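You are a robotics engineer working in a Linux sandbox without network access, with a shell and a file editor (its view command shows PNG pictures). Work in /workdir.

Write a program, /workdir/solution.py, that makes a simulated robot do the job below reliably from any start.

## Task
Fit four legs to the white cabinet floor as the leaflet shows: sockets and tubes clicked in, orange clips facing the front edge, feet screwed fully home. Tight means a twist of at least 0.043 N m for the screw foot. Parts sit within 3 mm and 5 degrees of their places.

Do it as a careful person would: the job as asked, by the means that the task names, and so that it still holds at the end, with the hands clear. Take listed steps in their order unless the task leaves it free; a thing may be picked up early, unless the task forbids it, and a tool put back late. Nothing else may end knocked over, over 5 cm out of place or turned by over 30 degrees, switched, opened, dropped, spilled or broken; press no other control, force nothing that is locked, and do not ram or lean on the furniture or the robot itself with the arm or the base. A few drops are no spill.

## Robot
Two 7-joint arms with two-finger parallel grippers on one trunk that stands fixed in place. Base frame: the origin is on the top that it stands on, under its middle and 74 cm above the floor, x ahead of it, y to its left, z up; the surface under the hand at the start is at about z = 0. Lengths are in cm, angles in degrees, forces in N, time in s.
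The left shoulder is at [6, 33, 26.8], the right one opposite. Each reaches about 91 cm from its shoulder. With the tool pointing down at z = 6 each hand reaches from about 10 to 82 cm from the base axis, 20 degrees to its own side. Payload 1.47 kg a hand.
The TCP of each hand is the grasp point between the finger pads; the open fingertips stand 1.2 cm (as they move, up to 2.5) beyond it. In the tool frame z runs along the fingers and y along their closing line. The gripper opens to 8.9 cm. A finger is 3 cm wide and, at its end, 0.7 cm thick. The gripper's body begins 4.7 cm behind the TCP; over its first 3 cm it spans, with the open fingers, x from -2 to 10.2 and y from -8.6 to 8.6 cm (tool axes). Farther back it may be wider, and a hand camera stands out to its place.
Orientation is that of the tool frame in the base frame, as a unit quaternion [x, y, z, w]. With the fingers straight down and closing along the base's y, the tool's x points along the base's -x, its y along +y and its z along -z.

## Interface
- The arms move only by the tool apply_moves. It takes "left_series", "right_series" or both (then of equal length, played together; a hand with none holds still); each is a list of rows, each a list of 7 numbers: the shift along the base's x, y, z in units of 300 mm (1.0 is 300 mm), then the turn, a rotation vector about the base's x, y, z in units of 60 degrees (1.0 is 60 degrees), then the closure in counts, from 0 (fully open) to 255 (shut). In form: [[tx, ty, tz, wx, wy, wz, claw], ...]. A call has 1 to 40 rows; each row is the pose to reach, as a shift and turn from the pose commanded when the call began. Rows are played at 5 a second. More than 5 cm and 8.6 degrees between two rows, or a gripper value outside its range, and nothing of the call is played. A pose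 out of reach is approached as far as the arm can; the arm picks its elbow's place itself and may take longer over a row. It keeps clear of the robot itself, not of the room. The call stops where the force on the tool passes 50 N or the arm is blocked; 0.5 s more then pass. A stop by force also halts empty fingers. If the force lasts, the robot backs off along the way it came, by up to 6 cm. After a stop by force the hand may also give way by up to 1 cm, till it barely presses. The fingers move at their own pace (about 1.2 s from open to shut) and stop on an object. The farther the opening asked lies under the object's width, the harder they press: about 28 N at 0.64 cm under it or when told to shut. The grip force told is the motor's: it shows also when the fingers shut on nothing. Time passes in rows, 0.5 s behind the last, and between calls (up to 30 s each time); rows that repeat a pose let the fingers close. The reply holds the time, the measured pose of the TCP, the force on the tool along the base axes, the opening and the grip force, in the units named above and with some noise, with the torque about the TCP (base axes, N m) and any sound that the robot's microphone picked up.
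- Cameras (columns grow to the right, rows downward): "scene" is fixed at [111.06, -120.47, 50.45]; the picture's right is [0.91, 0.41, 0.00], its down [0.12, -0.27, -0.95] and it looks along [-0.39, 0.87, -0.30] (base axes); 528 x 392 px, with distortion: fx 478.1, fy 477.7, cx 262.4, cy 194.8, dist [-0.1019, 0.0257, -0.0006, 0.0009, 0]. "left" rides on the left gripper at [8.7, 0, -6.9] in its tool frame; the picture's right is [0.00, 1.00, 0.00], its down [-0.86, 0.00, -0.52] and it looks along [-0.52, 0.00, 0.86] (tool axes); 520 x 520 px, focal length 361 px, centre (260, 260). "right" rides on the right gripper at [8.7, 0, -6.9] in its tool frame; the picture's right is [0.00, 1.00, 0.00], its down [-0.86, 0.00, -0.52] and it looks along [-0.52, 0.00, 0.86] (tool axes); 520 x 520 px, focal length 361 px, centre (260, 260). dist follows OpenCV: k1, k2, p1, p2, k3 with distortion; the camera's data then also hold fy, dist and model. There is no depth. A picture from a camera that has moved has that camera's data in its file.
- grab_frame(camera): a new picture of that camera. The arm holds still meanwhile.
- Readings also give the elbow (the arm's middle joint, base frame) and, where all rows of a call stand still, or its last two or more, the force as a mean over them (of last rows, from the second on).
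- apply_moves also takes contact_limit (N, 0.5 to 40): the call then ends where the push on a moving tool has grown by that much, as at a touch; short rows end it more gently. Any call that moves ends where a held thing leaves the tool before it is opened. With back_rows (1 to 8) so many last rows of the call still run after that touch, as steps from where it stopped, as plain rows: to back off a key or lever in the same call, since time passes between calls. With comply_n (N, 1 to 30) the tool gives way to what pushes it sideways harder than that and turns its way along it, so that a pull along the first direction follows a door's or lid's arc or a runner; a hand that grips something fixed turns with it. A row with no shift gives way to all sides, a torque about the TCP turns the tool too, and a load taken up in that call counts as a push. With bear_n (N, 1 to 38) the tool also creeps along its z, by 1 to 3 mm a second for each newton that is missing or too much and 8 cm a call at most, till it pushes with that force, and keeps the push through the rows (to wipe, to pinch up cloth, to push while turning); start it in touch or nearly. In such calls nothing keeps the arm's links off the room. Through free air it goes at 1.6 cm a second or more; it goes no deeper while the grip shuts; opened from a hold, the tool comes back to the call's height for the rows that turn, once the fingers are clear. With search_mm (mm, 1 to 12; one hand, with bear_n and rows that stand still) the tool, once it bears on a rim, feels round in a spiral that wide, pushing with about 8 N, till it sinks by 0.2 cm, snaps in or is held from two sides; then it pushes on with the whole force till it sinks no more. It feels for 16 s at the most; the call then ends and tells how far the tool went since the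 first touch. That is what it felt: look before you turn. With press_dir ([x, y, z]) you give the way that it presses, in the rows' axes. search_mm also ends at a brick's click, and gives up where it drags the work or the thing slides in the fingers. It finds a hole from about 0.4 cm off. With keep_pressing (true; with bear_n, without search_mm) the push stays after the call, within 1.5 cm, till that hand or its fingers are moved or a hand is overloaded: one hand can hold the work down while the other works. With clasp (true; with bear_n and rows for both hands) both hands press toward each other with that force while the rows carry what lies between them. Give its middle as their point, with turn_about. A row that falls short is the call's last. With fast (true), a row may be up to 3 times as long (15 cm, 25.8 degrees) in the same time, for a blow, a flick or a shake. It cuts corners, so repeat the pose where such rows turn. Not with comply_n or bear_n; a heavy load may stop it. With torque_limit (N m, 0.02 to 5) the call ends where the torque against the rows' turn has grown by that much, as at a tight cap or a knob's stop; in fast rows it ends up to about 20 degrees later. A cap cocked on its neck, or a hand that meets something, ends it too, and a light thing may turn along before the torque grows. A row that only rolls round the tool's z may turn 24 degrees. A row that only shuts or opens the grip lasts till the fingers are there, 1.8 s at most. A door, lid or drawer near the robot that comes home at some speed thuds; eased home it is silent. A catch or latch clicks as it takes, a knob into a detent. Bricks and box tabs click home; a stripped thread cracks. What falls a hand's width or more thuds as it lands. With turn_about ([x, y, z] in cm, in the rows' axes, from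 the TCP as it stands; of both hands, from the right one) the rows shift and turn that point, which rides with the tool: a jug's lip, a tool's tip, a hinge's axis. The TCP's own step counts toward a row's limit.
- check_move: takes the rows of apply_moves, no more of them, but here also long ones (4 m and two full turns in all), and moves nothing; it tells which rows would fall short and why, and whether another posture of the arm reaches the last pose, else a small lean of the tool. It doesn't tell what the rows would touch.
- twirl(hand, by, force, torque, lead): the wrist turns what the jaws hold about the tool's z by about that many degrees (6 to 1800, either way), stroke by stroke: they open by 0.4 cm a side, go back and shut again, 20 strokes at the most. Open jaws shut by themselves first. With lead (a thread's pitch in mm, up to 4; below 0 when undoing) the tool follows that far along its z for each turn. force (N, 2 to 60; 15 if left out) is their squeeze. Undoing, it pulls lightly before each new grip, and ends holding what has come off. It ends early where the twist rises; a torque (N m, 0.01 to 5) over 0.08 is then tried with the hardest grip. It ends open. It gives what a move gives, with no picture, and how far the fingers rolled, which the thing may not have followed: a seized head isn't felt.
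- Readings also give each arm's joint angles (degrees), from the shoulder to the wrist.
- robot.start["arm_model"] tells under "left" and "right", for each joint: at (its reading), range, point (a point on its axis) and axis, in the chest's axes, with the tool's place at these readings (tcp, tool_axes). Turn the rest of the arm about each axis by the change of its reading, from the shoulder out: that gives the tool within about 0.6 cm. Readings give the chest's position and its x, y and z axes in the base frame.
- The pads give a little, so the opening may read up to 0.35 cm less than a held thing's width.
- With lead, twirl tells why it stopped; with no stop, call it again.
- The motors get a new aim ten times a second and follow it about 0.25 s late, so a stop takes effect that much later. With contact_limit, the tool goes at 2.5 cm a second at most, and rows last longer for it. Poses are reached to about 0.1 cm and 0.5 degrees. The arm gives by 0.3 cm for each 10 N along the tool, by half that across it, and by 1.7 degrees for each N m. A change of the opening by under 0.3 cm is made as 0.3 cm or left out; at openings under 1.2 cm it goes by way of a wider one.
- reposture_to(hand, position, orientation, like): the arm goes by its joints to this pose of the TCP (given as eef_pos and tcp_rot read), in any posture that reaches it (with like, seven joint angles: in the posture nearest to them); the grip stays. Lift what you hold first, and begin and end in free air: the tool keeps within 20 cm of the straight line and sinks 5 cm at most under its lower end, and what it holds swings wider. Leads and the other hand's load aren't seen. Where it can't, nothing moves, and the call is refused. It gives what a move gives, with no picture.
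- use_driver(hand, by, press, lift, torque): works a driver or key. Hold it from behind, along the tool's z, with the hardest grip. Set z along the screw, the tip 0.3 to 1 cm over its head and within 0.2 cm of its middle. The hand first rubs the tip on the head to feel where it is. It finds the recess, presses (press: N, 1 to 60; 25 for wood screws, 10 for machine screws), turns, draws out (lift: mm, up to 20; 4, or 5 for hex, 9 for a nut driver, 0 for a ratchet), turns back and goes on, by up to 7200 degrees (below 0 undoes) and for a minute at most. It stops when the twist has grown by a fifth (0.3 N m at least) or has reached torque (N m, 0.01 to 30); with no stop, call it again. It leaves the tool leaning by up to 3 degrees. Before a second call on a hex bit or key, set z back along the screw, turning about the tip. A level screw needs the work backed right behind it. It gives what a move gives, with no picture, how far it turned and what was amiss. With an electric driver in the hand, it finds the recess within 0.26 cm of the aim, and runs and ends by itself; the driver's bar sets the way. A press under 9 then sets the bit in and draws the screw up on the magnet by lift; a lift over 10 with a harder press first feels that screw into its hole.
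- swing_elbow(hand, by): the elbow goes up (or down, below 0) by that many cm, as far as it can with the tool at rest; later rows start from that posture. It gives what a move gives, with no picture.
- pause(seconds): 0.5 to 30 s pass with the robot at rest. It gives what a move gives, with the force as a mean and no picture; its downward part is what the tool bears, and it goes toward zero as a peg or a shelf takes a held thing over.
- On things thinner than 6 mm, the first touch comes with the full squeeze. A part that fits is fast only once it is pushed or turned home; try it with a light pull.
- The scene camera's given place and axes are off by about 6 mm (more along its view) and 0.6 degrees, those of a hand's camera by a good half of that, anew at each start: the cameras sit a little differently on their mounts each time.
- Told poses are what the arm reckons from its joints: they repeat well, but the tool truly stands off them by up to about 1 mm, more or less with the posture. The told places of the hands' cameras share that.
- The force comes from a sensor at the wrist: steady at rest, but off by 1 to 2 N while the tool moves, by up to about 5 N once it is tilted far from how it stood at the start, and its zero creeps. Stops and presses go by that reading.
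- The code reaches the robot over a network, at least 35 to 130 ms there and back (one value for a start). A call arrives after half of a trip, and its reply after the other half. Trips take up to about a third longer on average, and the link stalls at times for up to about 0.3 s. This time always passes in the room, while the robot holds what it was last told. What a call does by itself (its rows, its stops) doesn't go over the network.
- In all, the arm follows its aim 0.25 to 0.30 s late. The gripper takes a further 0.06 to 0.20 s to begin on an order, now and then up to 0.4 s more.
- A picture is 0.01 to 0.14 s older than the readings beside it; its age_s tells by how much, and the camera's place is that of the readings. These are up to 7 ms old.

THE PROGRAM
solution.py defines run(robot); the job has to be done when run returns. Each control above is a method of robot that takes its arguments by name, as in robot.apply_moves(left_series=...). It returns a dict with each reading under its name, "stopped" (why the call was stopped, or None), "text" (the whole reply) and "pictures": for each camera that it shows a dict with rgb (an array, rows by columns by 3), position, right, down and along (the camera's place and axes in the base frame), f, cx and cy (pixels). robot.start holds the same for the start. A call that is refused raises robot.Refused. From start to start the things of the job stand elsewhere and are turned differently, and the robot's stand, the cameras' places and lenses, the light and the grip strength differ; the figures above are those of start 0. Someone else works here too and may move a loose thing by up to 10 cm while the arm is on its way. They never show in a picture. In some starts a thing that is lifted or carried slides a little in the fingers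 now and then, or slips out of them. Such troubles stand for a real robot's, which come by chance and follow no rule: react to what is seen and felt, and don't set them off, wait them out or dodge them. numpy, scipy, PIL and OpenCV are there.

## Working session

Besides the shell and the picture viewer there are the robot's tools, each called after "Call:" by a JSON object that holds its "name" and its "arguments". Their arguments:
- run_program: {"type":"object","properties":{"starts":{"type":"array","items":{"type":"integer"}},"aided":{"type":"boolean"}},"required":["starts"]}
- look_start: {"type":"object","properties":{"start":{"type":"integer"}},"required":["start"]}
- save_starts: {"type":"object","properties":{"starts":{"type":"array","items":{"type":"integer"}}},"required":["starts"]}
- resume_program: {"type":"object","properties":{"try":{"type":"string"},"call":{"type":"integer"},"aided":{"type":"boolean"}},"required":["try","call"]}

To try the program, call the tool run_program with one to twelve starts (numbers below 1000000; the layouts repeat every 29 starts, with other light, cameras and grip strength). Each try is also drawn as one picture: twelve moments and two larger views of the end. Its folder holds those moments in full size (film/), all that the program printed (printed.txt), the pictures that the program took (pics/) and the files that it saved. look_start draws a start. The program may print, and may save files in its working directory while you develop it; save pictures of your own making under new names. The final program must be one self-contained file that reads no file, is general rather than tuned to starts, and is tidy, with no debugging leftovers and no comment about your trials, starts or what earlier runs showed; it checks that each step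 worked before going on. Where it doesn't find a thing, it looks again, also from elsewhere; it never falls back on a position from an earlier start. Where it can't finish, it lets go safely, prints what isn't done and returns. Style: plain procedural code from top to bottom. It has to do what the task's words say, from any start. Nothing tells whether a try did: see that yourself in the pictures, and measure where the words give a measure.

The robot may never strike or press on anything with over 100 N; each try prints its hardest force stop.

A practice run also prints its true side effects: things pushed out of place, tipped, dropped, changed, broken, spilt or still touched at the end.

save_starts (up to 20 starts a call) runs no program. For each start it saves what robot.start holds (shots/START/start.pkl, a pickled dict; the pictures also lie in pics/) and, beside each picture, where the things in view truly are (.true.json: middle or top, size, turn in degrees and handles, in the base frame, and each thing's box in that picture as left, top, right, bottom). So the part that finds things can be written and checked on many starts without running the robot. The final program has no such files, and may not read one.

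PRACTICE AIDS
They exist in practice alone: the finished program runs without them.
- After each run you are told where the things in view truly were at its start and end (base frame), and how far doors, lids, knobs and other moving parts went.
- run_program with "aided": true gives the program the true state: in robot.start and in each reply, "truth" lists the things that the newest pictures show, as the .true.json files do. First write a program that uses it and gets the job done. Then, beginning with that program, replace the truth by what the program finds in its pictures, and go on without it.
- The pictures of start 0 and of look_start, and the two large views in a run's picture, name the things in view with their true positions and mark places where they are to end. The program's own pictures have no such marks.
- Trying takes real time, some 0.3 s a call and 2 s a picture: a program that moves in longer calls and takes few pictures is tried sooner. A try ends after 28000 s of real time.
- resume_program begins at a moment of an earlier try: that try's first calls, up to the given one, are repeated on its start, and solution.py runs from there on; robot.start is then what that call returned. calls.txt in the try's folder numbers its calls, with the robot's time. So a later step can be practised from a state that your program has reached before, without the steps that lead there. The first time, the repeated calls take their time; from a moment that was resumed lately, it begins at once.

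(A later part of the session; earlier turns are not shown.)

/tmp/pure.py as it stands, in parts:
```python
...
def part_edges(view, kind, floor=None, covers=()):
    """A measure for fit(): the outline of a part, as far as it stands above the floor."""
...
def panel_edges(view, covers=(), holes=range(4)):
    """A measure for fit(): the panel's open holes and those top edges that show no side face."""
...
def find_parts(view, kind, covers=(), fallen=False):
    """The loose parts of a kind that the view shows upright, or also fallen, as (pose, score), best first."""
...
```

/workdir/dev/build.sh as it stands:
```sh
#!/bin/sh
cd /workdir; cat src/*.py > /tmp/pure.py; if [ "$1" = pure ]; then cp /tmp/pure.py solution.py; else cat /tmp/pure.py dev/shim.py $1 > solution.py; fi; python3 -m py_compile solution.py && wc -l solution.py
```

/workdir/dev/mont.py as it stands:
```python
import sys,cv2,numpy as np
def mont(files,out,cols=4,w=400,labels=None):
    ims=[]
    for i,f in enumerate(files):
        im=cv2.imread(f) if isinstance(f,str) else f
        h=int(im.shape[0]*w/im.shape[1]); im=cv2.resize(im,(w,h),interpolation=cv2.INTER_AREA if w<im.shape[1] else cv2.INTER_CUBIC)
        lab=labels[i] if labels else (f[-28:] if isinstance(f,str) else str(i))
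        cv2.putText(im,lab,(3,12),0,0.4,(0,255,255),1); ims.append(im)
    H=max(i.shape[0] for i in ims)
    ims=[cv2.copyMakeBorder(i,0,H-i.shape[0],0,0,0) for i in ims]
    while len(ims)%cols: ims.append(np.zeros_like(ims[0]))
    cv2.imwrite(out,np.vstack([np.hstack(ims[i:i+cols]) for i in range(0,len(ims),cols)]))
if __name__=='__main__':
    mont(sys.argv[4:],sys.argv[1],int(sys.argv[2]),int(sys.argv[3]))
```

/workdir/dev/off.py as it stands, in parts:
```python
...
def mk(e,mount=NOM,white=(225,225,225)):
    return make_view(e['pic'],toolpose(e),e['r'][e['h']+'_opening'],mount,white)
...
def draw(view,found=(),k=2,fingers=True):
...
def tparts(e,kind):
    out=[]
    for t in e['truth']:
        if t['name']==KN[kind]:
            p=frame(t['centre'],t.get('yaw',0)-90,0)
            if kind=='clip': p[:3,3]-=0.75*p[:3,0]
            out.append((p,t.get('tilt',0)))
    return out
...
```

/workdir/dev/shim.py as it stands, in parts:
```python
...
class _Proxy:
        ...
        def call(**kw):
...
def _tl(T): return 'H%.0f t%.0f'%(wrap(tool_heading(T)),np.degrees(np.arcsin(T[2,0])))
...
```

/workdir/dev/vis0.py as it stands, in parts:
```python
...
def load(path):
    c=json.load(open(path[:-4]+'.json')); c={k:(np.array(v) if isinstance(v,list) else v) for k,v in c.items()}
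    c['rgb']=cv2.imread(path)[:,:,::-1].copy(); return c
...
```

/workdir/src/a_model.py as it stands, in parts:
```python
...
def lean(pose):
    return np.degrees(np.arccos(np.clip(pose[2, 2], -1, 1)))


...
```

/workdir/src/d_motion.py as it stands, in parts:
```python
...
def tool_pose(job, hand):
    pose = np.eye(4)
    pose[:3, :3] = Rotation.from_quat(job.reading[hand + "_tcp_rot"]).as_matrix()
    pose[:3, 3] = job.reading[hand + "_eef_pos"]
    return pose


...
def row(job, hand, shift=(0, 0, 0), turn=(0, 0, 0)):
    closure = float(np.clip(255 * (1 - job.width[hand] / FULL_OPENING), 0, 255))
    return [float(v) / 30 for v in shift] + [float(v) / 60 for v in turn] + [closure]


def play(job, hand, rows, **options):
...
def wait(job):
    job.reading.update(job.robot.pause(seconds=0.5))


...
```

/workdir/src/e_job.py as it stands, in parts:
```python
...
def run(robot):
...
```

Call:
{"name": "run_program", "arguments": {"starts": [16,24,18], "aided": true}}

```text
start 16: the program ran to its end; ended at 211 s after 127 calls; force stops 0; side effects: none; picture: runs/023_start16/film.png
truly, at the start (base frame, cm): cabinet floor panel middle [56.0, -13.3, 0.9], turned 96.0 degrees; toe kick clip middle [65.3, -53.4, 2.9], turned 159.0 degrees; toe kick clip middle [68.5, 19.7, 2.9], turned 6.0 degrees; leg socket middle [56.2, -55.4, 3.2], turned 69.0 degrees; leg tube middle [49.2, -52.8, 4.7], turned 69.0 degrees; screw foot middle [42.0, -50.1, 2.9], turned 69.0 degrees; leg socket middle [61.1, 15.3, 3.2], turned 96.0 degrees; leg tube middle [53.7, 14.5, 4.7], turned 96.0 degrees; screw foot middle [46.0, 13.8, 2.9], turned 96.0 degrees; leg socket middle [59.3, -47.2, 3.2], turned 69.0 degrees; leg tube middle [52.3, -44.5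, 4.7], turned 69.0 degrees; screw foot middle [45.1, -41.8, 2.9], turned 69.0 degrees; leg socket middle [60.3, 24.0, 3.2], turned 96.0 degrees; leg tube middle [52.8, 23.3, 4.7], turned 96.0 degrees; screw foot middle [45.0, 27.8, 2.5], turned -107.0 degrees; teal crew t-shirt middle [22.8, -56.3, 4.4], its own corners (two of the hem, then the upper outer ends) [[32.2, -55.5, 0.3], [21.8, -58.2, 0.2], [30.9, -43.4, 1.2], [29.7, -62.2, 0.1]], the middle of its top edge [11.8, -53.1, 0.4], 12% lying open
truly, at the end (base frame, cm): cabinet floor panel middle [55.8, -13.3, 0.9], turned 96.0 degrees; toe kick clip middle [65.3, -53.4, 2.9], turned 159.0 degrees; toe kick clip middle [68.5, 19.7, 2.9], turned 6.0 degrees; leg socket middle [62.0, -37.7, 2.2], turned 91.0 degrees; leg tube middle [49.2, -52.8, 4.7], turned 69.0 degrees; screw foot middle [42.0, -50.1, 2.9], turned 69.0 degrees; leg socket middle [61.1, 15.3, 3.2], turned 96.0 degrees; leg tube middle [53.7, 14.5, 4.7], turned 96.0 degrees; screw foot middle [46.0, 13.8, 2.9], turned 96.0 degrees; leg socket middle [65.8, -26.3, 2.8], turned 90.0 degrees; leg tube middle [52.3, -44.5, 4.7], turned 69.0 degrees; screw foot middle [45.1, -41.8, 2.9], turned 69.0 degrees; leg socket middle [60.3, 24.0, 3.2], turned 96.0 degrees; leg tube middle [52.8, 23.3, 4.7], turned 96.0 degrees; screw foot middle [45.0, 27.8, 2.5], turned -107.0 degrees; left leg board middle [54.0, -49.9, 1.1], turned 69.0 degrees
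Setback: the part slipped out of the fingers.
Setback: the socket is no longer where it was.
Setback: the socket is no longer where it was.
Setback: the socket is no longer where it was.
Setback: the socket is no longer where it was.
Setback: the socket is no longer where it was.
Setback: the socket is no longer where it was.
Stopped: a step failed six times over.
Leg 1 (front): not done: tube clicked in, clip fitted, foot set in, foot screwed home, clip seen to face the front.
Leg 2 (front): not done: socket clicked in, tube clicked in, clip fitted, foot set in, foot screwed home, clip seen to face the front.
Leg 3 (back): not done: socket clicked in, tube clicked in, foot set in, foot screwed home.
Leg 4 (back): not done: socket clicked in, tube clicked in, foot set in, foot screwed home.

start 24: the program ran to its end; ended at 98 s after 57 calls; force stops 0; side effects: none; picture: runs/023_start24/film.png
truly, at the start (base frame, cm): cabinet floor panel middle [53.5, -8.9, 0.9], turned 84.0 degrees; toe kick clip middle [66.2, -41.0, 2.9], turned 178.0 degrees; toe kick clip middle [65.5, 22.1, 2.9], turned 1.0 degrees; leg socket middle [58.2, -45.8, 3.2], turned 88.0 degrees; leg tube middle [50.7, -45.5, 4.7], turned 88.0 degrees; screw foot middle [41.1, -50.7, 2.5], turned -163.0 degrees; leg socket middle [57.8, 18.3, 3.2], turned 91.0 degrees; leg tube middle [50.3, 18.2, 4.7], turned 91.0 degrees; screw foot middle [42.6, 18.1, 2.9], turned 91.0 degrees; leg socket middle [58.5, -37.0, 3.2], turned 88.0 degrees; leg tube middle [51.0, -36.7, 4.7], turned 88.0 degrees; screw foot middle [43.3, -36.5, 2.9], turned 88.0 degrees; leg socket middle [57.6, 27.1, 3.2], turned 91.0 degrees; leg tube middle [50.1, 27.0, 4.7], turned 91.0 degrees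; screw foot middle [39.1, 33.1, 2.5], turned -170.0 degrees; leg leaflet middle [21.1, -5.1, 13.3], turned 95.0 degrees
truly, at the end (base frame, cm): cabinet floor panel middle [53.5, -8.9, 0.9], turned 84.0 degrees; toe kick clip middle [66.2, -41.0, 2.9], turned 178.0 degrees; toe kick clip middle [65.5, 22.1, 2.9], turned 1.0 degrees; leg socket middle [58.5, -37.4, 6.4], turned 102.0 degrees; leg tube middle [50.7, -45.5, 4.7], turned 88.0 degrees; screw foot middle [41.1, -50.7, 2.5], turned -163.0 degrees; leg socket middle [57.8, 18.3, 3.2], turned 91.0 degrees; leg tube middle [50.3, 18.2, 4.7], turned 91.0 degrees; screw foot middle [42.6, 18.1, 2.9], turned 91.0 degrees; leg socket middle [58.5, -37.0, 3.2], turned 88.0 degrees; leg tube middle [51.0, -36.7, 4.7], turned 88.0 degrees; screw foot middle [43.3, -36.5, 2.9], turned 88.0 degrees; leg socket middle [57.6, 27.1, 3.2], turned 91.0 degrees; leg tube middle [50.1, 27.0, 4.7], turned 91.0 degrees; screw foot middle [39.1, 33.1, 2.5], turned -170.0 degrees; teal crew t-shirt middle [22.8, -51.3, 4.4], its own corners (two of the hem, then the upper outer ends) [[32.2, -50.5, 0.3], [21.8, -53.2, 0.2], [30.9, -38.4, 1.2], [29.7, -57.2, 0.1]], the middle of its top edge [11.8, -48.1, 0.4], 12% lying open
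Setback: the part slipped out of the fingers.
Setback: the fallen socket lies where it cannot be taken.
Setback: the fallen socket lies where it cannot be taken.
Setback: the fallen socket lies where it cannot be taken.
Setback: the fallen socket lies where it cannot be taken.
Setback: the fallen socket lies where it cannot be taken.
Stopped: a step failed six times over.
Leg 1 (front): not done: socket clicked in, tube clicked in, clip fitted, foot set in, foot screwed home, clip seen to face the front.
Leg 2 (front): not done: socket clicked in, tube clicked in, clip fitted, foot set in, foot screwed home, clip seen to face the front.
Leg 3 (back): not done: socket clicked in, tube clicked in, foot set in, foot screwed home.
Leg 4 (back): not done: socket clicked in, tube clicked in, foot set in, foot screwed home.

start 18: the program ran to its end; ended at 427 s after 326 calls; force stops 0; side effects: none; picture: runs/023_start18/film.png
truly, at the start (base frame, cm): cabinet floor panel middle [52.8, -6.8, 0.9], turned 89.0 degrees; toe kick clip middle [69.2, -40.1, 2.9], turned -176.0 degrees; toe kick clip middle [69.1, 27.8, 2.9], turned 11.0 degrees; leg socket middle [61.8, -45.8, 3.2], turned 94.0 degrees; leg tube middle [54.3, -46.4, 4.7], turned 94.0 degrees; screw foot middle [46.7, -47.0, 2.9], turned 94.0 degrees; leg socket middle [62.1, 22.7, 3.2], turned 101.0 degrees; leg tube middle [54.7, 21.3, 4.7], turned 101.0 degrees; screw foot middle [47.2, 19.9, 2.9], turned 101.0 degrees; leg socket middle [61.1, -37.0, 3.2], turned 94.0 degrees; leg tube middle [53.7, -37.6, 4.7], turned 94.0 degrees; screw foot middle [39.1, -32.3, 2.5], turned 122.0 degrees; leg socket middle [60.4, 31.4, 3.2], turned 101.0 degrees; leg tube middle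 [53.1, 30.0, 4.7], turned 101.0 degrees; screw foot middle [45.5, 28.5, 2.9], turned 101.0 degrees; leg leaflet middle [20.1, -3.0, 13.3], turned 97.0 degrees
truly, at the end (base frame, cm): cabinet floor panel middle [52.4, -6.8, 0.9], turned 89.0 degrees; toe kick clip middle [68.2, -40.4, 2.9], turned 162.0 degrees; toe kick clip middle [69.1, 27.8, 2.9], turned 11.0 degrees; leg socket middle [43.6, -20.6, 2.9], turned 112.0 degrees; leg tube middle [54.3, -46.4, 4.7], turned 94.0 degrees; screw foot middle [46.7, -47.0, 2.9], turned 94.0 degrees; leg socket middle [61.2, 7.0, 2.8], turned 85.0 degrees; leg tube middle [61.2, 7.0, 6.7], turned -120.0 degrees; screw foot middle [47.2, 19.9, 2.9], turned 101.0 degrees; leg socket middle [60.5, -21.0, 2.8], turned 113.0 degrees; leg tube middle [53.7, -37.6, 4.7], turned 94.0 degrees; screw foot middle [39.1, -32.3, 2.5], turned 122.0 degrees; leg socket middle [44.2, 7.4, 2.8], turned 70.0 degrees; leg tube middle [53.1, 30.0, 4.7], turned 101.0 degrees; screw foot middle [45.5, 28.5, 2.9], turned 101.0 degrees; teal crew t-shirt middle [22.8, -51.3, 4.4], its own corners (two of the hem, then the upper outer ends) [[32.2, -50.5, 0.3], [21.8, -53.2, 0.2], [30.9, -38.4, 1.2], [29.7, -57.2, 0.1]], the middle of its top edge [11.8, -48.1, 0.4], 12% lying open
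Setback: the part slipped out of the fingers.
Setback: the right arm fell short of its aim.
Setback: the part slipped out of the fingers.
Setback: the part slipped out of the fingers.
Setback: the leg's place is not where it was.
Setback: the leg's place is not where it was.
Setback: the part slipped out of the fingers.
Setback: the left arm fell short of its aim.
Setback: a move was refused: row 1 steps farther than a row can; nothing moved.
Stopped: a step failed six times over.
Leg 1 (front): not done: tube clicked in, clip fitted, foot set in, foot screwed home, clip seen to face the front.
Leg 2 (front): not done: tube clicked in, clip fitted, foot set in, foot screwed home, clip seen to face the front.
Leg 3 (back): not done: tube clicked in, foot set in, foot screwed home.
Leg 4 (back): not done: tube clicked in, foot set in, foot screwed home.
```

```bash
cd /workdir; cat > dev/show.sh <<'E'
#!/bin/sh
# dev/show.sh run from to [width]
awk -v a=$2 -v b=$3 '$1>=a && $1<=b' /workdir/runs/$1/dbg.txt | grep -v '!! fit_part\|!! fetch\|ok search\|ok fit_part' | sed "s/'//g; s/  */ /g; s/, press_dir: \[0, 0, -1\]//; s/, comply_n: 1//" | cut -c1-${4:-200}
E
chmod +x dev/show.sh; dev/show.sh 023_start18 30 135; echo ...; dev/show.sh 023_start18 200 330 170
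```

```text
 37 59.2 mount [ 8.63 0.06 -6.56] score 1.00
 37 59.2 share (right, left, right, left) [56.1, 61.4, 39.8, 46.3]
 39 64.0 found socket z36 [([ 61.62 -45.69 3.12], 0, 0, 1.0, [-0.18 0.11 -0.08], 0), ([ 60.96 -36.93 3.21], 0, 0, 0.99, [-0.14 0.07 0.01], 0)]
 42 67.5 found socket z13 [([ 61.83 -45.65 3.16], 0, 0, 1.0, [ 0.03 0.15 -0.04], 0), ([ 61.17 -36.88 3.16], 0, 0, 0.98, [ 0.07 0.12 -0.04], 0)]
 44 68.7 found socket z9 [([ 61.85 -45.63 3.15], 0, 0, 0.98, [ 0.05 0.17 -0.05], 0)]
 47 74.4 ok take [right, socket, 0]
 48 75.6 DROP socket [ 61.38 -35.34 21. ]
 49 75.6 . r 1 {} [61.49, -35.39, 21.1] F [0.2, -0.2, -0.4] M [0.03, 0.03, 0.01] o 8.89 q7 0.4 [heard: thud]
 51 78.8 found socket z36 [([ 60.97 -36.89 3.3 ], 0, 0, 0.95, [-0.13 0.11 0.1 ], 0), ([ 65.86 -38.34 4.26], 105, 126, 0.89, [-0.14 0.06 -0.54], 106)]
 51 78.8 found socket z36 [([ 60.97 -36.89 3.3 ], 0, 0, 0.95, [-0.13 0.11 0.1 ], 0)]
 51 78.8 found tube z36 [([ 53.6 -37.45 4.77], 0, 0, 0.99, [-0.1 0.15 0.07], 0), ([ 54.21 -46.17 4.75], 0, 0, 0.98, [-0.09 0.23 0.05], 0)]
 51 78.8 found clip z36 [([ 70.12 -41.25 1.38], 0, 90, 0.7, [ 0.23 -0.1 -1.52], 0)]
 51 78.8 found foot z36 [([ 61.11 -36.74 4.43], 0, 0, 0.91, [14.41 10.26 1.53], 0), ([ 38.83 -32.09 2.29], 0, 0, 0.85, [-0.27 0.21 -0.21], 0), ([ 46.35 -46.92 2.58], 0, 0, 0.8, [-0.35 0.08 -0.32], 0)]
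 54 84.9 found socket z13 [([ 61.11 -36.85 3.17], 0, 0, 0.76, [ 0.01 0.15 -0.03], 0)]
 56 87.6 found socket z9 [([ 61.15 -36.85 3.19], 0, 0, 0.71, [ 0.05 0.15 -0.01], 0)]
 59 94.2 ok take [right, socket, 0]
 62 97.2 held socket [ 0.03 -0.04 2.18] score 1.00 lean 0.3 err [-0.02 -0.15 0.03] true tilt 0 
 62 97.2 leg 0 [ 60.97 -20.88] local [ 0.01 -0. ] err panel err [0.01 0.13] -0.4 [52.8, -6.8, 0.9] 89.0
 66 100.9 . r 14 {bear_n: 5} [60.95, -20.86, 5.78] F [0.0, 0.2, 4.8] M [0.02, 0.07, 0.0] o 4.05 q7 2.9 []
 67 104.3 . r 8 {bear_n: 12} [60.97, -20.86, 5.44] F [-0.4, 0.1, 11.0] M [-0.06, 0.09, 0.01] o 4.05 q7 3.6 []
 68 106.5 . r 8 {bear_n: 18} [61.01, -20.86, 5.3] F [-0.7, -0.2, 18.0] M [-0.1, 0.12, 0.0] o 4.05 q7 3.2 []
 69 108.7 . r 8 {bear_n: 22} [60.94, -20.89, 4.86] F [-1.6, -0.4, 21.6] M [-0.04, 0.02, -0.06] o 4.05 q7 3.3 [heard: snap]
 70 110.9 . r 8 {bear_n: 2} [60.74, -20.94, 4.85] F [1.6, 0.5, 2.5] M [0.04, 0.01, -0.02] o 4.05 q7 3.4 []
 70 113.1 ok insert [right, 0]
 74 118.2 found socket z36 []
 74 118.2 found socket z36 [([ 65.92 -38.36 4.13], 105, 127, 0.88, [ 0.02 0.04 -0.57], 105)]
 74 118.2 found socket z36 []
 74 118.2 found tube z36 [([ 54.21 -46.26 4.83], 0, 0, 0.91, [-0.09 0.14 0.13], 0), ([ 53.62 -37.74 4.06], 0, 0, 0.77, [-0.08 -0.14 -0.64], 0)]
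 74 118.2 found clip z36 [([ 69.98 -41.12 2.3 ], 0, 90, 0.64, [ 0.09 0.03 -0.6 ], 0)]
 74 118.2 found foot z36 [([ 38.93 -32.15 2.31], 0, 0, 0.84, [-0.17 0.15 -0.19], 0), ([ 46.05 -47.17 1.92], 0, 0, 0.81, [-0.65 -0.17 -0.98], 0)]
 75 118.2 way right H-53 t-10 [ 67.54 -40.53 4.61] room 2.7 (layover, array([55.81, -2.67, 4.07]), 30, 30, H30 t65)
 78 127.5 found socket z12 [([ 65.91 -38.23 4.68], 105, 127, 0.82, [ 0.01 0.17 -0.02], 105)]
 79 127.5 way right H-53 t-10 [ 67.53 -40.4 5.15] room 2.7 (layover, array([55.81, -2.67, 4.07]), 30, 30, H30 t65)
 81 129.8 found socket z9 [([ 65.94 -38.25 4.74], 105, 127, 0.88, [0.04 0.15 0.04], 105)]
 82 129.8 way right H-53 t-10 [ 67.56 -40.41 5.21] room 2.7 (layover, array([55.81, -2.67, 4.07]), 30, 30, H30 t65)
 87 138.7 ok take [right, socket, 2]
 91 145.9 . r 3 {contact_limit: 5} [56.09, -2.6, 7.33] F [-3.7, 0.0, 0.7] M [0.01, -0.22, -0.25] o 4.16 q7 154.5 stopped in row 3 (right hand): the force on the tool changed by as much as was asked; t
 93 150.5 ok put_down [right]
 96 154.5 found socket z36 [([56.27 -2.72 3.47], 30, 64, 1.0, [-0.13 0.08 -0.53], 29), ([62.04 22.74 3.06], 0, 0, 1.0, [-0.06 0.04 -0.14], 0)]
 96 154.5 found socket z36 [([62.04 22.74 3.06], 0, 0, 1.0, [-0.06 0.04 -0.14], 0), ([56.18 -2.9 3.97], 0, 0, 0.74, [-0.22 -0.1 -0.03], 29)]
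 96 154.5 found tube z36 [([54.71 21.24 4.64], 0, 0, 1.0, [ 0.01 -0.06 -0.06], 0)]
 96 154.5 found clip z36 []
 96 154.5 found foot z36 [([46.98 20.3 2.2 ], 0, 0, 0.87, [-0.22 0.4 -0.7 ], 0), ([ 38.78 -32.18 2.55], 0, 0, 0.83, [-0.32 0.12 0.05], 0)]
 97 154.5 way right H64 t-5 [56.88 -1.46 5.9 ] room 3.8 direct
 100 161.2 found socket z14 [([56.34 -2.7 3.99], 30, 58, 0.89, [-0.06 0.1 -0.01], 29)]
 101 161.2 way right H58 t-5 [57.09 -1.52 6.41] room 3.8 direct
 103 162.8 found socket z10 [([56.34 -2.64 4.04], 30, 65, 0.89, [-0.06 0.16 0.04], 29)]
 104 162.8 way right H65 t-5 [56.94 -1.39 6.47] room 3.8 direct
 108 169.3 ok take [right, socket, 2]
 116 169.3 rolls [0, 15, -15, 30] slant 25
 120 174.5 held socket [-1.22 -0.05 2.6 ] score 1.00 lean 0.1 err [-0.05 -0.11 -0.03] true tilt 1 
 120 174.5 leg 2 [ 43.7 -20.58] local [-0.01 -0.01] err panel err [-0.07 -0.03] -0.7 [52.7, -6.8, 0.9] 89.0
 127 182.3 !! insert the right arm fell short of its aim
 131 189.3 DROP socket [ 43.35 -21.33 21. ]
 132 189.3 . r 1 {} [43.32, -21.31, 20.99] F [0.1, 0.4, -0.2] M [-0.06, 0.02, 0.01] o 8.89 q7 -5.2 [heard: thud]
 134 192.7 found socket z36 [([ 41.8 -21.5 3.43], 30, 30, 1.0, [-0.2 -0.1 -0.57], 31)]
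 134 192.7 found socket z36 [([ 41.61 -21.62 3.89], 0, 0, 0.76, [-0.39 -0.22 -0.11], 31)]
 134 192.7 found tube z36 [([ 53.29 -37.62 4.66], 0, 0, 0.98, [-0.41 -0.02 -0.04], 0)]
 134 192.7 found clip z36 []
 134 192.7 found foot z36 [([ 38.61 -32.8 1.16], 0, 0, 0.98, [-0.49 -0.5 -1.34], 0), ([ 46.29 -47.14 2.68], 0, 0, 0.91, [-0.41 -0.14 -0.22], 0)]
 135 192.7 way right H30 t-15 [ 43.01 -20.8 5.85] room 3.9 direct
...
 202 282.4 found socket z13 [([60.45 31.37 3.15], 0, 0, 1.0, [ 0.05 -0.03 -0.05], 0)]
 204 283.6 found socket z9 [([60.45 31.39 3.19], 0, 0, 1.0, [ 0.05 -0.01 -0.01], 0)]
 207 289.0 ok take [left, socket, 3]
 210 292.6 held socket [-0.03 -0. 2.27] score 0.96 lean 0.2 err [ 0.04 -0.03 0.04] true tilt 0 
 210 292.6 leg 3 [44.35 7.32] local [-0. 0.] err panel err [0.02 0.02] 0.6 [52.5, -6.9, 0.9] 88.0
 215 297.0 . l 14 {bear_n: 5} [44.35, 7.32, 5.88] F [-1.8, 1.0, 5.4] M [0.12, -0.01, 0.02] o 4.0 q7 -4.1 []
 216 300.4 . l 8 {bear_n: 12} [44.32, 7.32, 5.53] F [-1.3, 0.0, 9.8] M [0.05, -0.04, 0.01] o 4.0 q7 -4.4 []
 217 302.6 . l 8 {bear_n: 18} [44.32, 7.32, 5.41] F [-2.3, 1.4, 18.4] M [0.08, -0.03, 0.02] o 4.0 q7 -3.9 []
 218 304.8 . l 8 {bear_n: 22} [44.36, 7.36, 5.01] F [-0.8, -0.4, 21.0] M [0.08, -0.06, 0.05] o 4.0 q7 -5.2 [heard: snap]
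 219 307.0 . l 8 {bear_n: 2} [44.21, 7.43, 5.01] F [1.7, -1.0, 1.5] M [0.08, -0.15, 0.03] o 4.0 q7 -4.9 []
 219 309.2 ok insert [left, 3]
 223 314.8 found tube z36 [([54.79 21.47 5.15], 0, 0, 1.0, [0.09 0.17 0.45], 0), ([53.14 29.87 5.29], 0, 0, 1.0, [ 0.04 -0.13 0.59], 0)]
 226 317.7 found tube z16 [([53.13 29.85 4.65], 0, 0, 0.95, [ 0.03 -0.15 -0.05], 0), ([54.83 21.3 4.58], 1, 0, 0.93, [ 0.13 0. -0.12], 0)]
 228 319.0 found tube z11 [([54.79 21.32 4.57], 1, 0, 0.81, [ 0.09 0.02 -0.13], 0)]
 231 324.0 ok take [left, tube, 1]
 232 325.4 DROP tube [60.52 8.7 21. ]
 235 329.8 found tube z36 [([53.01 29.84 4.69], 0, 0, 1.0, [-0.09 -0.16 -0.01], 0), ([55.2 13.25 3.52], 90, -74, 0.63, [ 0. 0.05 -0.08], 87)]
 235 329.8 found socket z36 [([46.32 20.45 2.15], 0, 0, 0.9, [ 2.12 13.05 -0.65], 0)]
 235 329.8 found tube z36 [([53.01 29.84 4.69], 0, 0, 1.0, [-0.09 -0.16 -0.01], 0)]
 235 329.8 found clip z36 [([68.88 28.76 2.56], 0, -79, 0.96, [-0.08 0.22 -0.34], 0)]
 235 329.8 found foot z36 [([47.02 19.88 2.63], 0, 0, 0.95, [-0.18 -0.02 -0.27], 0), ([45.18 28.75 2.31], 0, 0, 0.67, [-0.32 0.25 -0.59], 0)]
 236 329.8 way left H-78 t-20 [55.62 11.29 5.08] room 2.7 direct
 239 337.6 found tube z13 [([55.21 13.26 3.73], 90, 104, 0.66, [0.01 0.06 0.13], 87)]
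 240 337.6 way left H-78 t-20 [55.61 11.3 5.27] room 2.7 direct
 242 339.2 found tube z9 [([55.22 13.26 3.7 ], 91, 105, 0.69, [0.02 0.06 0.1 ], 87)]
 243 339.2 way left H-79 t-20 [55.61 11.3 5.19] room 2.6 direct
 246 345.0 ok take [left, tube, 1]
 254 345.0 rolls [0, -15, 15, -30] slant 71
 258 352.7 held tube [-1.46 0.01 2.22] score 0.97 lean 1.7 err [-0.18 -0.01 0.14] true tilt 178 
 258 352.7 !! see_leg the legs place is not where it was
 258 352.7 !! insert the legs place is not where it was
 270 358.3 rolls [0, 15, -15, 30] slant 73
 273 363.0 held tube [-1.45 0.01 2.25] score 0.98 lean 0.2 err [-0.09 -0.05 0.11] true tilt 180 
 273 363.0 !! see_leg the legs place is not where it was
 273 363.0 !! insert the legs place is not where it was
 278 370.4 DROP tube [56.83 1.28 21. ]
 279 370.4 . l 1 {} [56.89, 1.3, 21.04] F [-0.5, -0.3, -0.2] M [0.05, -0.06, 0.02] o 8.89 q7 -15.8 [heard: thud]
 281 374.0 found tube z36 [([55.75 2.18 3.11], 90, 156, 0.98, [ 0.05 -0.02 -0.29], 90)]
 281 374.0 found socket z36 []
 281 374.0 found tube z36 []
 281 374.0 found clip z36 []
 281 374.0 found foot z36 [([45.64 28.1 3.4 ], 0, 0, 0.87, [ 0.14 -0.4 0.5 ], 0), ([46.89 20.18 1.96], 0, 0, 0.79, [-0.31 0.28 -0.94], 0)]
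 282 374.0 way left H-33 t45 [54.06 3.27 4.64] room 2.4 direct
 285 379.6 found tube z13 [([55.72 2.21 3.28], 90, -44, 0.98, [ 0.02 0.01 -0.12], 90)]
 286 379.6 way left H-33 t45 [54.04 3.3 4.8 ] room 2.5 direct
 288 381.5 found tube z8 [([55.73 2.17 3.32], 90, -28, 0.96, [ 0.03 -0.03 -0.08], 90)]
 289 381.5 way left H-33 t45 [54.05 3.26 4.84] room 2.6 direct
 292 387.4 ok take [left, tube, 1]
 294 387.4 unreachable H-115 t-45 [60.46 5.73 8.7 ]
 300 387.4 rolls [-105, 105, 90, 120] slant 45
 305 395.9 held tube [0.39 0.02 2.63] score 0.74 lean 0.2 err [-0.06 0.04 0.06] true tilt 1 
 305 395.9 leg 1 [61.17 6.96] local [-0. 0.] err [-0.03 -0.04] panel err [-0.12 -0. ] -0.6 [52.4, -6.8, 0.9] 89.0
 312 402.4 . l 14 {bear_n: 4.3} [60.22, 5.8, 10.59] F [0.3, 1.5, -0.7] M [0.1, -0.16, -0.04] o 3.17 q7 -49.7 []
 313 405.8 . l 14 {bear_n: 4.3} [60.26, 5.86, 8.75] F [0.4, 1.3, 3.5] M [0.07, -0.13, -0.04] o 3.17 q7 -48.3 []
 316 412.4 . l 19 {} [60.33, 6.04, 23.12] F [-0.2, 0.8, -0.5] M [-0.03, -0.04, -0.04] o 5.24 q7 -57.4 [left hand out of reach, approached as far as the arm can: row 2 (ro
 318 414.5 . l 18 {contact_limit: 10} [60.29, 6.08, 23.14] F [-0.3, 0.1, -0.4] M [0.04, -0.04, 0.0] o 5.24 q7 -57.3 [left hand out of reach, approached as far as the arm 
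 318 415.3 !! straddle the left arm fell short of its aim
 318 415.3 !! insert the left arm fell short of its aim
 319 415.3 . l 20 {} [60.23, 6.1, 23.21] F [-0.6, 0.3, -0.1] M [0.0, -0.06, -0.03] o 8.84 q7 -56.8 [left hand out of reach, approached as far as the arm can: row 1 (row 1
 319 416.6 !! search a move was refused: row 1 steps farther than a row can; nothing moved
 320 416.6 . l 1 {} [60.35, 6.34, 24.12] F [-0.3, 0.2, -0.3] M [0.02, -0.03, -0.01] o 8.84 q7 -57.3 [left hand out of reach, approached as far as the arm can: row 1 (row 
 322 418.6 . l 1 {contact_limit: 10} [60.27, 6.34, 24.64] F [-0.4, 0.6, -0.1] M [-0.05, -0.04, -0.04] o 8.84 q7 -57.4 [left hand out of reach, approached as far as the ar
```

```bash
cd /workdir; dev/show.sh 023_start16 49 100 230 | grep -v 'found tube\|found foot\|found clip' | head -16; dev/show.sh 023_start24 49 54 250| grep -v 'found tube\|found foot\|found clip'; cat > dev/pic.py <<'E'
# python3 dev/pic.py run:call[:kind] ...   shows logged views with true poses' outlines
exec(open('/workdir/dev/off.py').read())
ims=[];lab=[]
for a in sys.argv[1:]:
    run,n,*k=a.split(':'); L=pickle.load(open(f'/workdir/runs/{run}/log.pkl','rb'))
    e=min(L,key=lambda e:abs(e['n']-int(n))); v=mk(e,e['mount'],e['white']); F=[]
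    if k and k[0]=='panel': F=[panel_edges(v)(e['panel'],3)]
    elif k: 
        SURE={x:0.3 for x in SURE}
        R=find_parts(v,k[0],(),True); print(a,[(p[:3,3],round(lean(p)),round(s,2)) for p,s in R],[(p[:3,3],t) for p,t in tparts(e,k[0])])
        F=[part_edges(v,k[0])(p,3) for p,s in R]
    ims.append(draw(v,F,1)); lab.append(f"{run[4:]} {e['n']}")
mont(ims,'/workdir/pics/m1.png',min(3,len(ims)),430,lab)
E
python3 dev/pic.py 023_start18:258:panel 023_start18:305:panel 023_start18:120:panel 023_start24:51:socket 023_start16:75:socket 023_start16:80:socket
```

```text
 49 76.0 . r 1 {} [61.65, -39.37, 21.04] F [0.1, 0.4, 0.0] M [-0.06, 0.0, 0.0] o 8.87 q7 -0.8 [heard: thud]
 51 79.5 found socket z36 [([ 59.36 -47.11 1.72], 180, 180, 0.99, [ 0.06 0.09 -1.48], 0), ([ 61.82 -38.64 2.1 ], 30, 77, 0.77, [ 0.02 0.06 -0.1 ], 29)]
 51 79.5 found socket z36 [([ 59.35 -47.15 3. ], 0, 0, 0.97, [ 0.05 0.05 -0.2 ], 0), ([ 61.84 -38.72 3.39], 0, 0, 0.61, [ 0.04 -0.02 1.19], 29)]
 52 79.5 way right H77 t0 [ 62.13 -37.28 4.52] room 3.6 direct
 55 87.2 found socket z12 [([ 59.33 -47.18 3.18], 0, 0, 0.94, [ 0.03 0.02 -0.02], 0)]
 59 93.9 found socket z13 [([ 59.29 -47.15 3.18], 0, 0, 0.96, [-0.01 0.05 -0.02], 0)]
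 61 96.8 found socket z9 [([ 59.28 -47.22 3.21], 0, 0, 0.92, [-0.02 -0.02 0.01], 0)]
 64 103.4 ok take [right, socket, 0]
 67 106.7 held socket [-0.03 0.04 2.26] score 0.97 lean 0.4 err [ 0.03 0.06 -0.08] true tilt 0 
 67 106.7 leg 0 [ 66.04 -26.31] local [0. 0.01] err panel err [ 0.07 -0.02] 0.2 [56.0, -13.3, 0.9] 96.0
 74 113.0 . r 14 {bear_n: 5} [65.97, -26.22, 5.85] F [-1.2, -0.5, 5.3] M [-0.04, 0.09, 0.01] o 4.08 q7 -2.1 []
 75 116.4 . r 8 {bear_n: 12} [65.94, -26.23, 5.55] F [-1.3, -0.2, 10.2] M [-0.07, -0.02, 0.0] o 4.08 q7 -2.2 []
 76 118.6 . r 8 {bear_n: 18} [65.91, -26.25, 5.42] F [-0.6, 0.3, 16.2] M [-0.01, 0.04, 0.0] o 4.08 q7 -2.5 []
 77 120.9 . r 8 {bear_n: 22} [65.93, -26.27, 4.93] F [-2.1, -0.5, 21.5] M [0.05, 0.05, 0.07] o 4.08 q7 -2.3 [heard: snap]
 78 123.1 . r 8 {bear_n: 2} [65.71, -26.3, 4.93] F [1.4, 0.7, 2.6] M [-0.03, 0.0, 0.09] o 4.08 q7 -1.8 []
 78 125.3 ok insert [right, 0]
 49 74.2 . r 1 {} [59.08, -37.72, 21.02] F [-0.3, 0.1, 0.1] M [-0.02, -0.05, 0.0] o 8.88 q7 -0.1 [heard: thud]
 51 77.4 found socket z36 [([ 58.59 -37.36 5.05], 180, 180, 1.0, [ 0.09 0.04 -1.35], 0)]
 51 77.4 found socket z36 []
 51 77.4 !! way_for_fallen the fallen socket lies where it cannot be taken
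 51 77.4 !! take the fallen socket lies where it cannot be taken
 52 77.4 found socket z36 [([ 58.53 -37.37 4.73], 180, -180, 1.0, [ 0.03 -0.37 1.53], 0)]
 52 77.4 found socket z36 []
 52 77.4 !! way_for_fallen the fallen socket lies where it cannot be taken
 52 77.4 !! take the fallen socket lies where it cannot be taken
 53 77.4 found socket z36 [([ 58.53 -37.37 4.71], 180, -180, 1.0, [ 0.03 -0.37 1.51], 0)]
 53 77.4 found socket z36 []
 53 77.4 !! way_for_fallen the fallen socket lies where it cannot be taken
 53 77.4 !! take the fallen socket lies where it cannot be taken
 54 77.4 found socket z36 [([ 58.53 -37.37 4.93], 180, 180, 1.0, [ 0.03 0.03 -1.47], 0)]
 54 77.4 found socket z36 []
 54 77.4 !! way_for_fallen the fallen socket lies where it cannot be taken
 54 77.4 !! take the fallen socket lies where it cannot be taken
023_start24:51:socket [(array([ 58.59, -37.36,   5.05]), 180, np.float64(1.0)), (array([ 28.89, -54.54,   2.34]), 30, np.float64(0.37)), (array([ 50.2 , -47.09,   1.63]), 30, np.float64(0.31))] [(array([ 58.5, -37.4,   6.4]), 0), (array([57.8, 18.3,  3.2]), 0), (array([ 58.5, -37. ,   3.2]), 0), (array([57.6, 27.1,  3.2]), 0)]
023_start16:75:socket [(array([ 65.7 , -26.33,   2.89]), 0, np.float64(0.99)), (array([ 61.87, -38.25,   2.09]), 30, np.float64(0.89)), (array([ 48.11, -53.3 ,   2.1 ]), 105, np.float64(0.35))] [(array([ 61.9, -38.3,   2.2]), 29), (array([61.1, 15.3,  3.2]), 0), (array([ 65.8, -26.3,   2.8]), 0), (array([60.3, 24. ,  3.2]), 0)]
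023_start16:80:socket [(array([ 65.7 , -26.33,   2.89]), 0, np.float64(0.99)), (array([ 61.87, -38.25,   2.09]), 30, np.float64(0.89)), (array([ 48.11, -53.3 ,   2.1 ]), 105, np.float64(0.35))] [(array([ 61.9, -38.3,   2.2]), 29), (array([61.1, 15.3,  3.2]), 0), (array([ 65.8, -26.3,   2.8]), 0), (array([60.3, 24. ,  3.2]), 0)]
```

View /workdir/pics/m1.png

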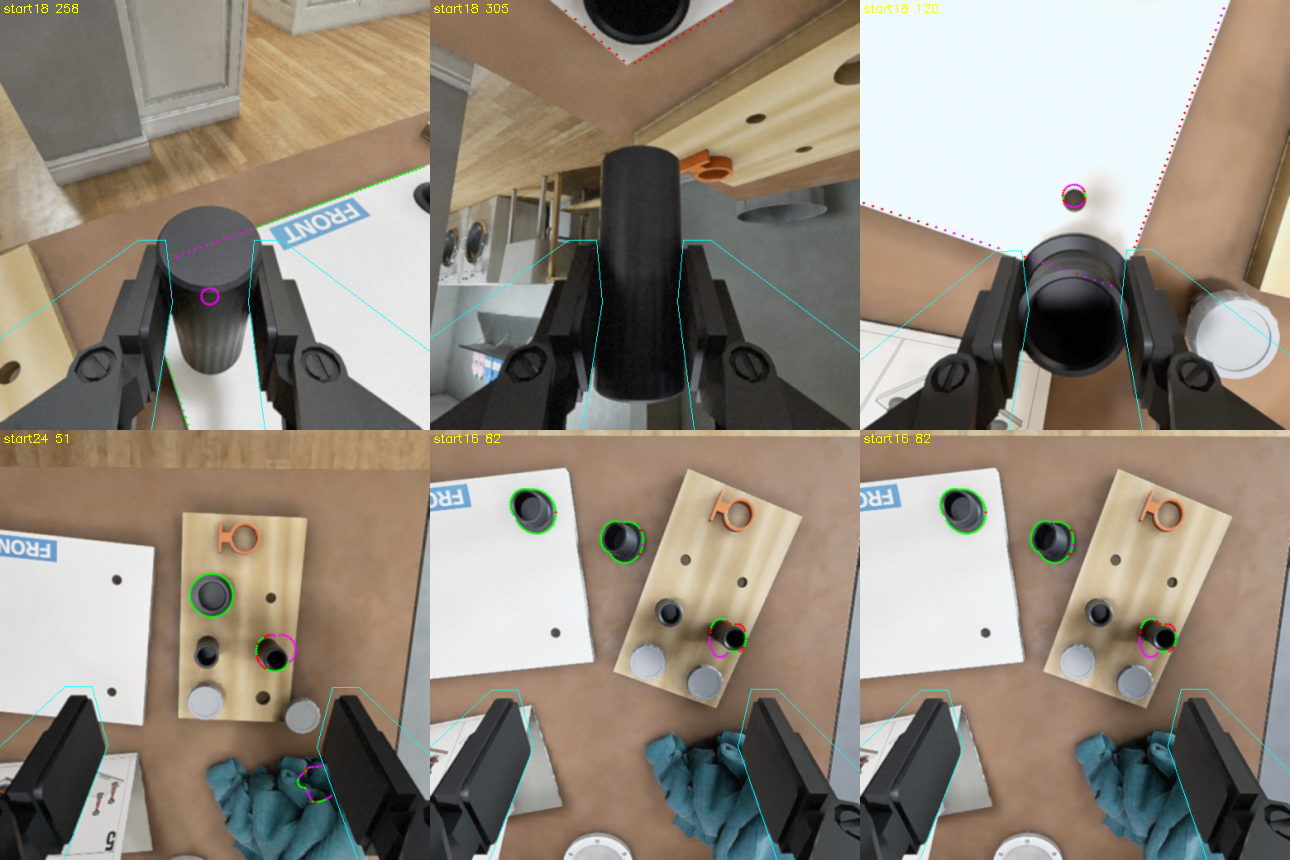

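```bash
cd /workdir; grep '^ 316' runs/023_start18/dbg.txt | cut -c130-520; sed -n '121,128p' runs/023_start18/calls.txt; dev/show.sh 023_start16 82 92 230 | grep -v 'found tube\|found foot\|found clip' | head -8; cat > /tmp/x.py <<'E'
VERBOSE=True
def assemble(job):
    _ST['job']=job; h='right'; job.working=h; job.width[h]=0
    print(job.reading[h+'_joint angles'],job.reading[h+'_eef_pos'],_tl(tool_pose(job,h)),job.reading['text'][-600:])
    wait(job); print(job.reading[h+'_joint angles'],job.reading[h+'_eef_pos'])
    r=play(job,h,[row(job,h)]); print(job.reading[h+'_joint angles'],job.reading[h+'_eef_pos'],r['text'][-400:])
def withdraw(job): pass
def report(job): pass
E
dev/build.sh /tmp/x.py; python3 dev/pic.py 023_start16:86:socket 023_start18:239:tube 023_start18:242:tube 023_start18:285:tube 023_start18:288:tube 023_start18:281:tube | cut -c1-200
```

```text
each, approached as far as the arm can: row 2 (row 2: joint 1 at its end (1 is at the shoulder); short by 0.1 cm and 5.0 degrees)']
121 175.8 s apply_moves
122 177.0 s apply_moves
123 178.9 s apply_moves
124 179.7 s apply_moves
125 180.5 s apply_moves
126 181.6 s pause
127 182.3 s apply_moves
128 184.6 s apply_moves
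 82 131.4 found socket z36 [([ 61.73 -38.32 3.76], 0, 0, 0.64, [-0.17 -0.02 1.56], 29)]
 85 136.3 found socket z14 []
 85 136.3 !! take the socket is no longer where it was
 89 141.6 found socket z36 [([ 62.01 -38.19 2.09], 30, 77, 0.77, [ 0.11 0.01 -0.11], 29)]
 89 141.6 found socket z36 [([ 61.99 -38.1 2.56], 0, 0, 0.65, [0.09 0.1 0.36], 29)]
 90 141.6 way right H77 t0 [ 62.31 -36.83 4.51] room 3.6 direct
1328 solution.py
023_start16:86:socket [(array([ 61.82, -38.3 ,   2.21]), 30, np.float64(0.54))] [(array([ 61.9, -38.3,   2.2]), 29), (array([61.1, 15.3,  3.2]), 0), (array([ 65.8, -26.3,   2.8]), 0), (array([60.3, 24
023_start18:239:tube [(array([60.39,  5.92,  3.21]), 0, np.float64(0.74)), (array([55.21, 13.26,  3.73]), 90, np.float64(0.66))] [(array([ 54.3, -46.4,   4.7]), 0), (array([55.2, 13.2,  3.6]), 87), (a
023_start18:242:tube [(array([55.22, 13.26,  3.7 ]), 91, np.float64(0.69))] [(array([ 54.3, -46.4,   4.7]), 0), (array([55.2, 13.2,  3.6]), 87), (array([ 53.7, -37.6,   4.7]), 0), (array([53.1, 30. , 
023_start18:285:tube [(array([55.72,  2.21,  3.28]), 90, np.float64(0.98)), (array([60.02,  6.17,  4.23]), 0, np.float64(0.59))] [(array([ 54.3, -46.4,   4.7]), 0), (array([55.7,  2.2,  3.4]), 90), (a
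023_start18:288:tube [(array([55.73,  2.17,  3.32]), 90, np.float64(0.96)), (array([59.82,  6.04,  3.65]), 0, np.float64(0.62))] [(array([ 54.3, -46.4,   4.7]), 0), (array([55.7,  2.2,  3.4]), 90), (a
023_start18:281:tube [(array([55.75,  2.18,  3.11]), 90, np.float64(0.98)), (array([45.45,  6.74,  5.19]), 0, np.float64(0.53)), (array([ 60.45, -19.4 ,   4.1 ]), 0, np.float64(0.51)), (array([61.  , 
```

Call:
{"name": "resume_program", "arguments": {"try": "runs/023_start18", "call": 123}}

```text
start 18: the program ran to its end; ended at 181 s after 2 calls; force stops 0; side effects: lg socket0 is still touched; lg socket0 does not stay where it was left; picture: runs/024_start18/film.png
truly, at the start (base frame, cm): cabinet floor panel middle [52.8, -6.8, 0.9], turned 89.0 degrees; toe kick clip middle [69.2, -40.1, 2.9], turned -176.0 degrees; toe kick clip middle [69.1, 27.8, 2.9], turned 11.0 degrees; leg socket middle [61.8, -45.8, 3.2], turned 94.0 degrees; leg tube middle [54.3, -46.4, 4.7], turned 94.0 degrees; screw foot middle [46.7, -47.0, 2.9], turned 94.0 degrees; leg socket middle [62.1, 22.7, 3.2], turned 101.0 degrees; leg tube middle [54.7, 21.3, 4.7], turned 101.0 degrees; screw foot middle [47.2, 19.9, 2.9], turned 101.0 degrees; leg socket middle [61.1, -37.0, 3.2], turned 94.0 degrees; leg tube middle [53.7, -37.6, 4.7], turned 94.0 degrees; screw foot middle [39.1, -32.3, 2.5], turned 122.0 degrees; leg socket middle [60.4, 31.4, 3.2], turned 101.0 degrees; leg tube middle [53.1, 30.0, 4.7], turned 101.0 degrees; screw foot middle [45.5, 28.5, 2.9], turned 101.0 degrees; leg leaflet middle [20.1, -3.0, 13.3], turned 97.0 degrees
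truly, at the end (base frame, cm): cabinet floor panel middle [52.7, -6.8, 0.9], turned 89.0 degrees; toe kick clip middle [68.2, -40.4, 2.9], turned 162.0 degrees; toe kick clip middle [69.1, 27.8, 2.9], turned 11.0 degrees; leg socket middle [43.8, -20.8, 4.5], turned 121.0 degrees; leg tube middle [54.3, -46.4, 4.7], turned 94.0 degrees; screw foot middle [46.7, -47.0, 2.9], turned 94.0 degrees; leg socket middle [62.1, 22.7, 3.2], turned 101.0 degrees; leg tube middle [54.7, 21.3, 4.7], turned 101.0 degrees; screw foot middle [47.2, 19.9, 2.9], turned 101.0 degrees; leg socket middle [60.8, -21.1, 2.8], turned 113.0 degrees; leg tube middle [53.7, -37.6, 4.7], turned 94.0 degrees; screw foot middle [39.1, -32.3, 2.5], turned 122.0 degrees; leg socket middle [60.4, 31.4, 3.2], turned 101.0 degrees; leg tube middle [53.1, 30.0, 4.7], turned 101.0 degrees; screw foot middle [45.5, 28.5, 2.9], turned 101.0 degrees; left leg board middle [57.5, -41.7, 1.1], turned 94.0 degrees
[-9.3, -2.1, 37.2, 160.8, 41.7, -4.4, -32.2] [43.67, -20.73, 7.24] H18 t25 ening: 8.89
left_finger_force: 0.0
left_joint angles: [23.6, -29.6, -31.9, 128.3, -15.3, 77.7, 15.1]
left_elbow: [-2.6, 39.8, 54.51]
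right_eef_pos: [43.67, -20.73, 7.24]
right_tcp_rot: [0.965, 0.154, 0.211, -0.033]
right_wrist_force: [-1.3, 0.6, -0.8]
right_moment: [-0.05, -0.2, -0.06]
right_opening: 4.0
right_finger_force: 27.8
right_joint angles: [-9.3, -2.1, 37.2, 160.8, 41.7, -4.4, -32.2]
right_elbow: [9.59, -30.4, 56.2]
right joints allow a turn about the tool's z of: [240.0, -210.0]
chest position: [0.02, 0.01, 26.79]
chest axes: [[1.0, 0.0, -0.0001], [0.0, 1.0, 0.0], [0.0001, 0.0, 1.0]]
[-9.5, -2.5, 37.1, 161.2, 41.6, -4.3, -32.2] [43.5, -21.02, 7.23]
[-9.0, -2.3, 37.1, 160.6, 42.1, -4.4, -32.6] [43.75, -20.55, 7.4]  2.3, 0.4]
right_mean force: [-0.95, -0.03, -0.32]
right_moment: [-0.16, -0.06, -0.08]
right_opening: 4.0
right_finger_force: 28.3
right_joint angles: [-9.0, -2.3, 37.1, 160.6, 42.1, -4.4, -32.6]
right_elbow: [9.51, -30.3, 56.2]
right joints allow a turn about the tool's z of: [240.0, -210.0]
chest position: [0.02, 0.01, 26.79]
chest axes: [[1.0, 0.0, 0.0], [0.0, 1.0, -0.0001], [0.0, 0.0001, 1.0]]
```

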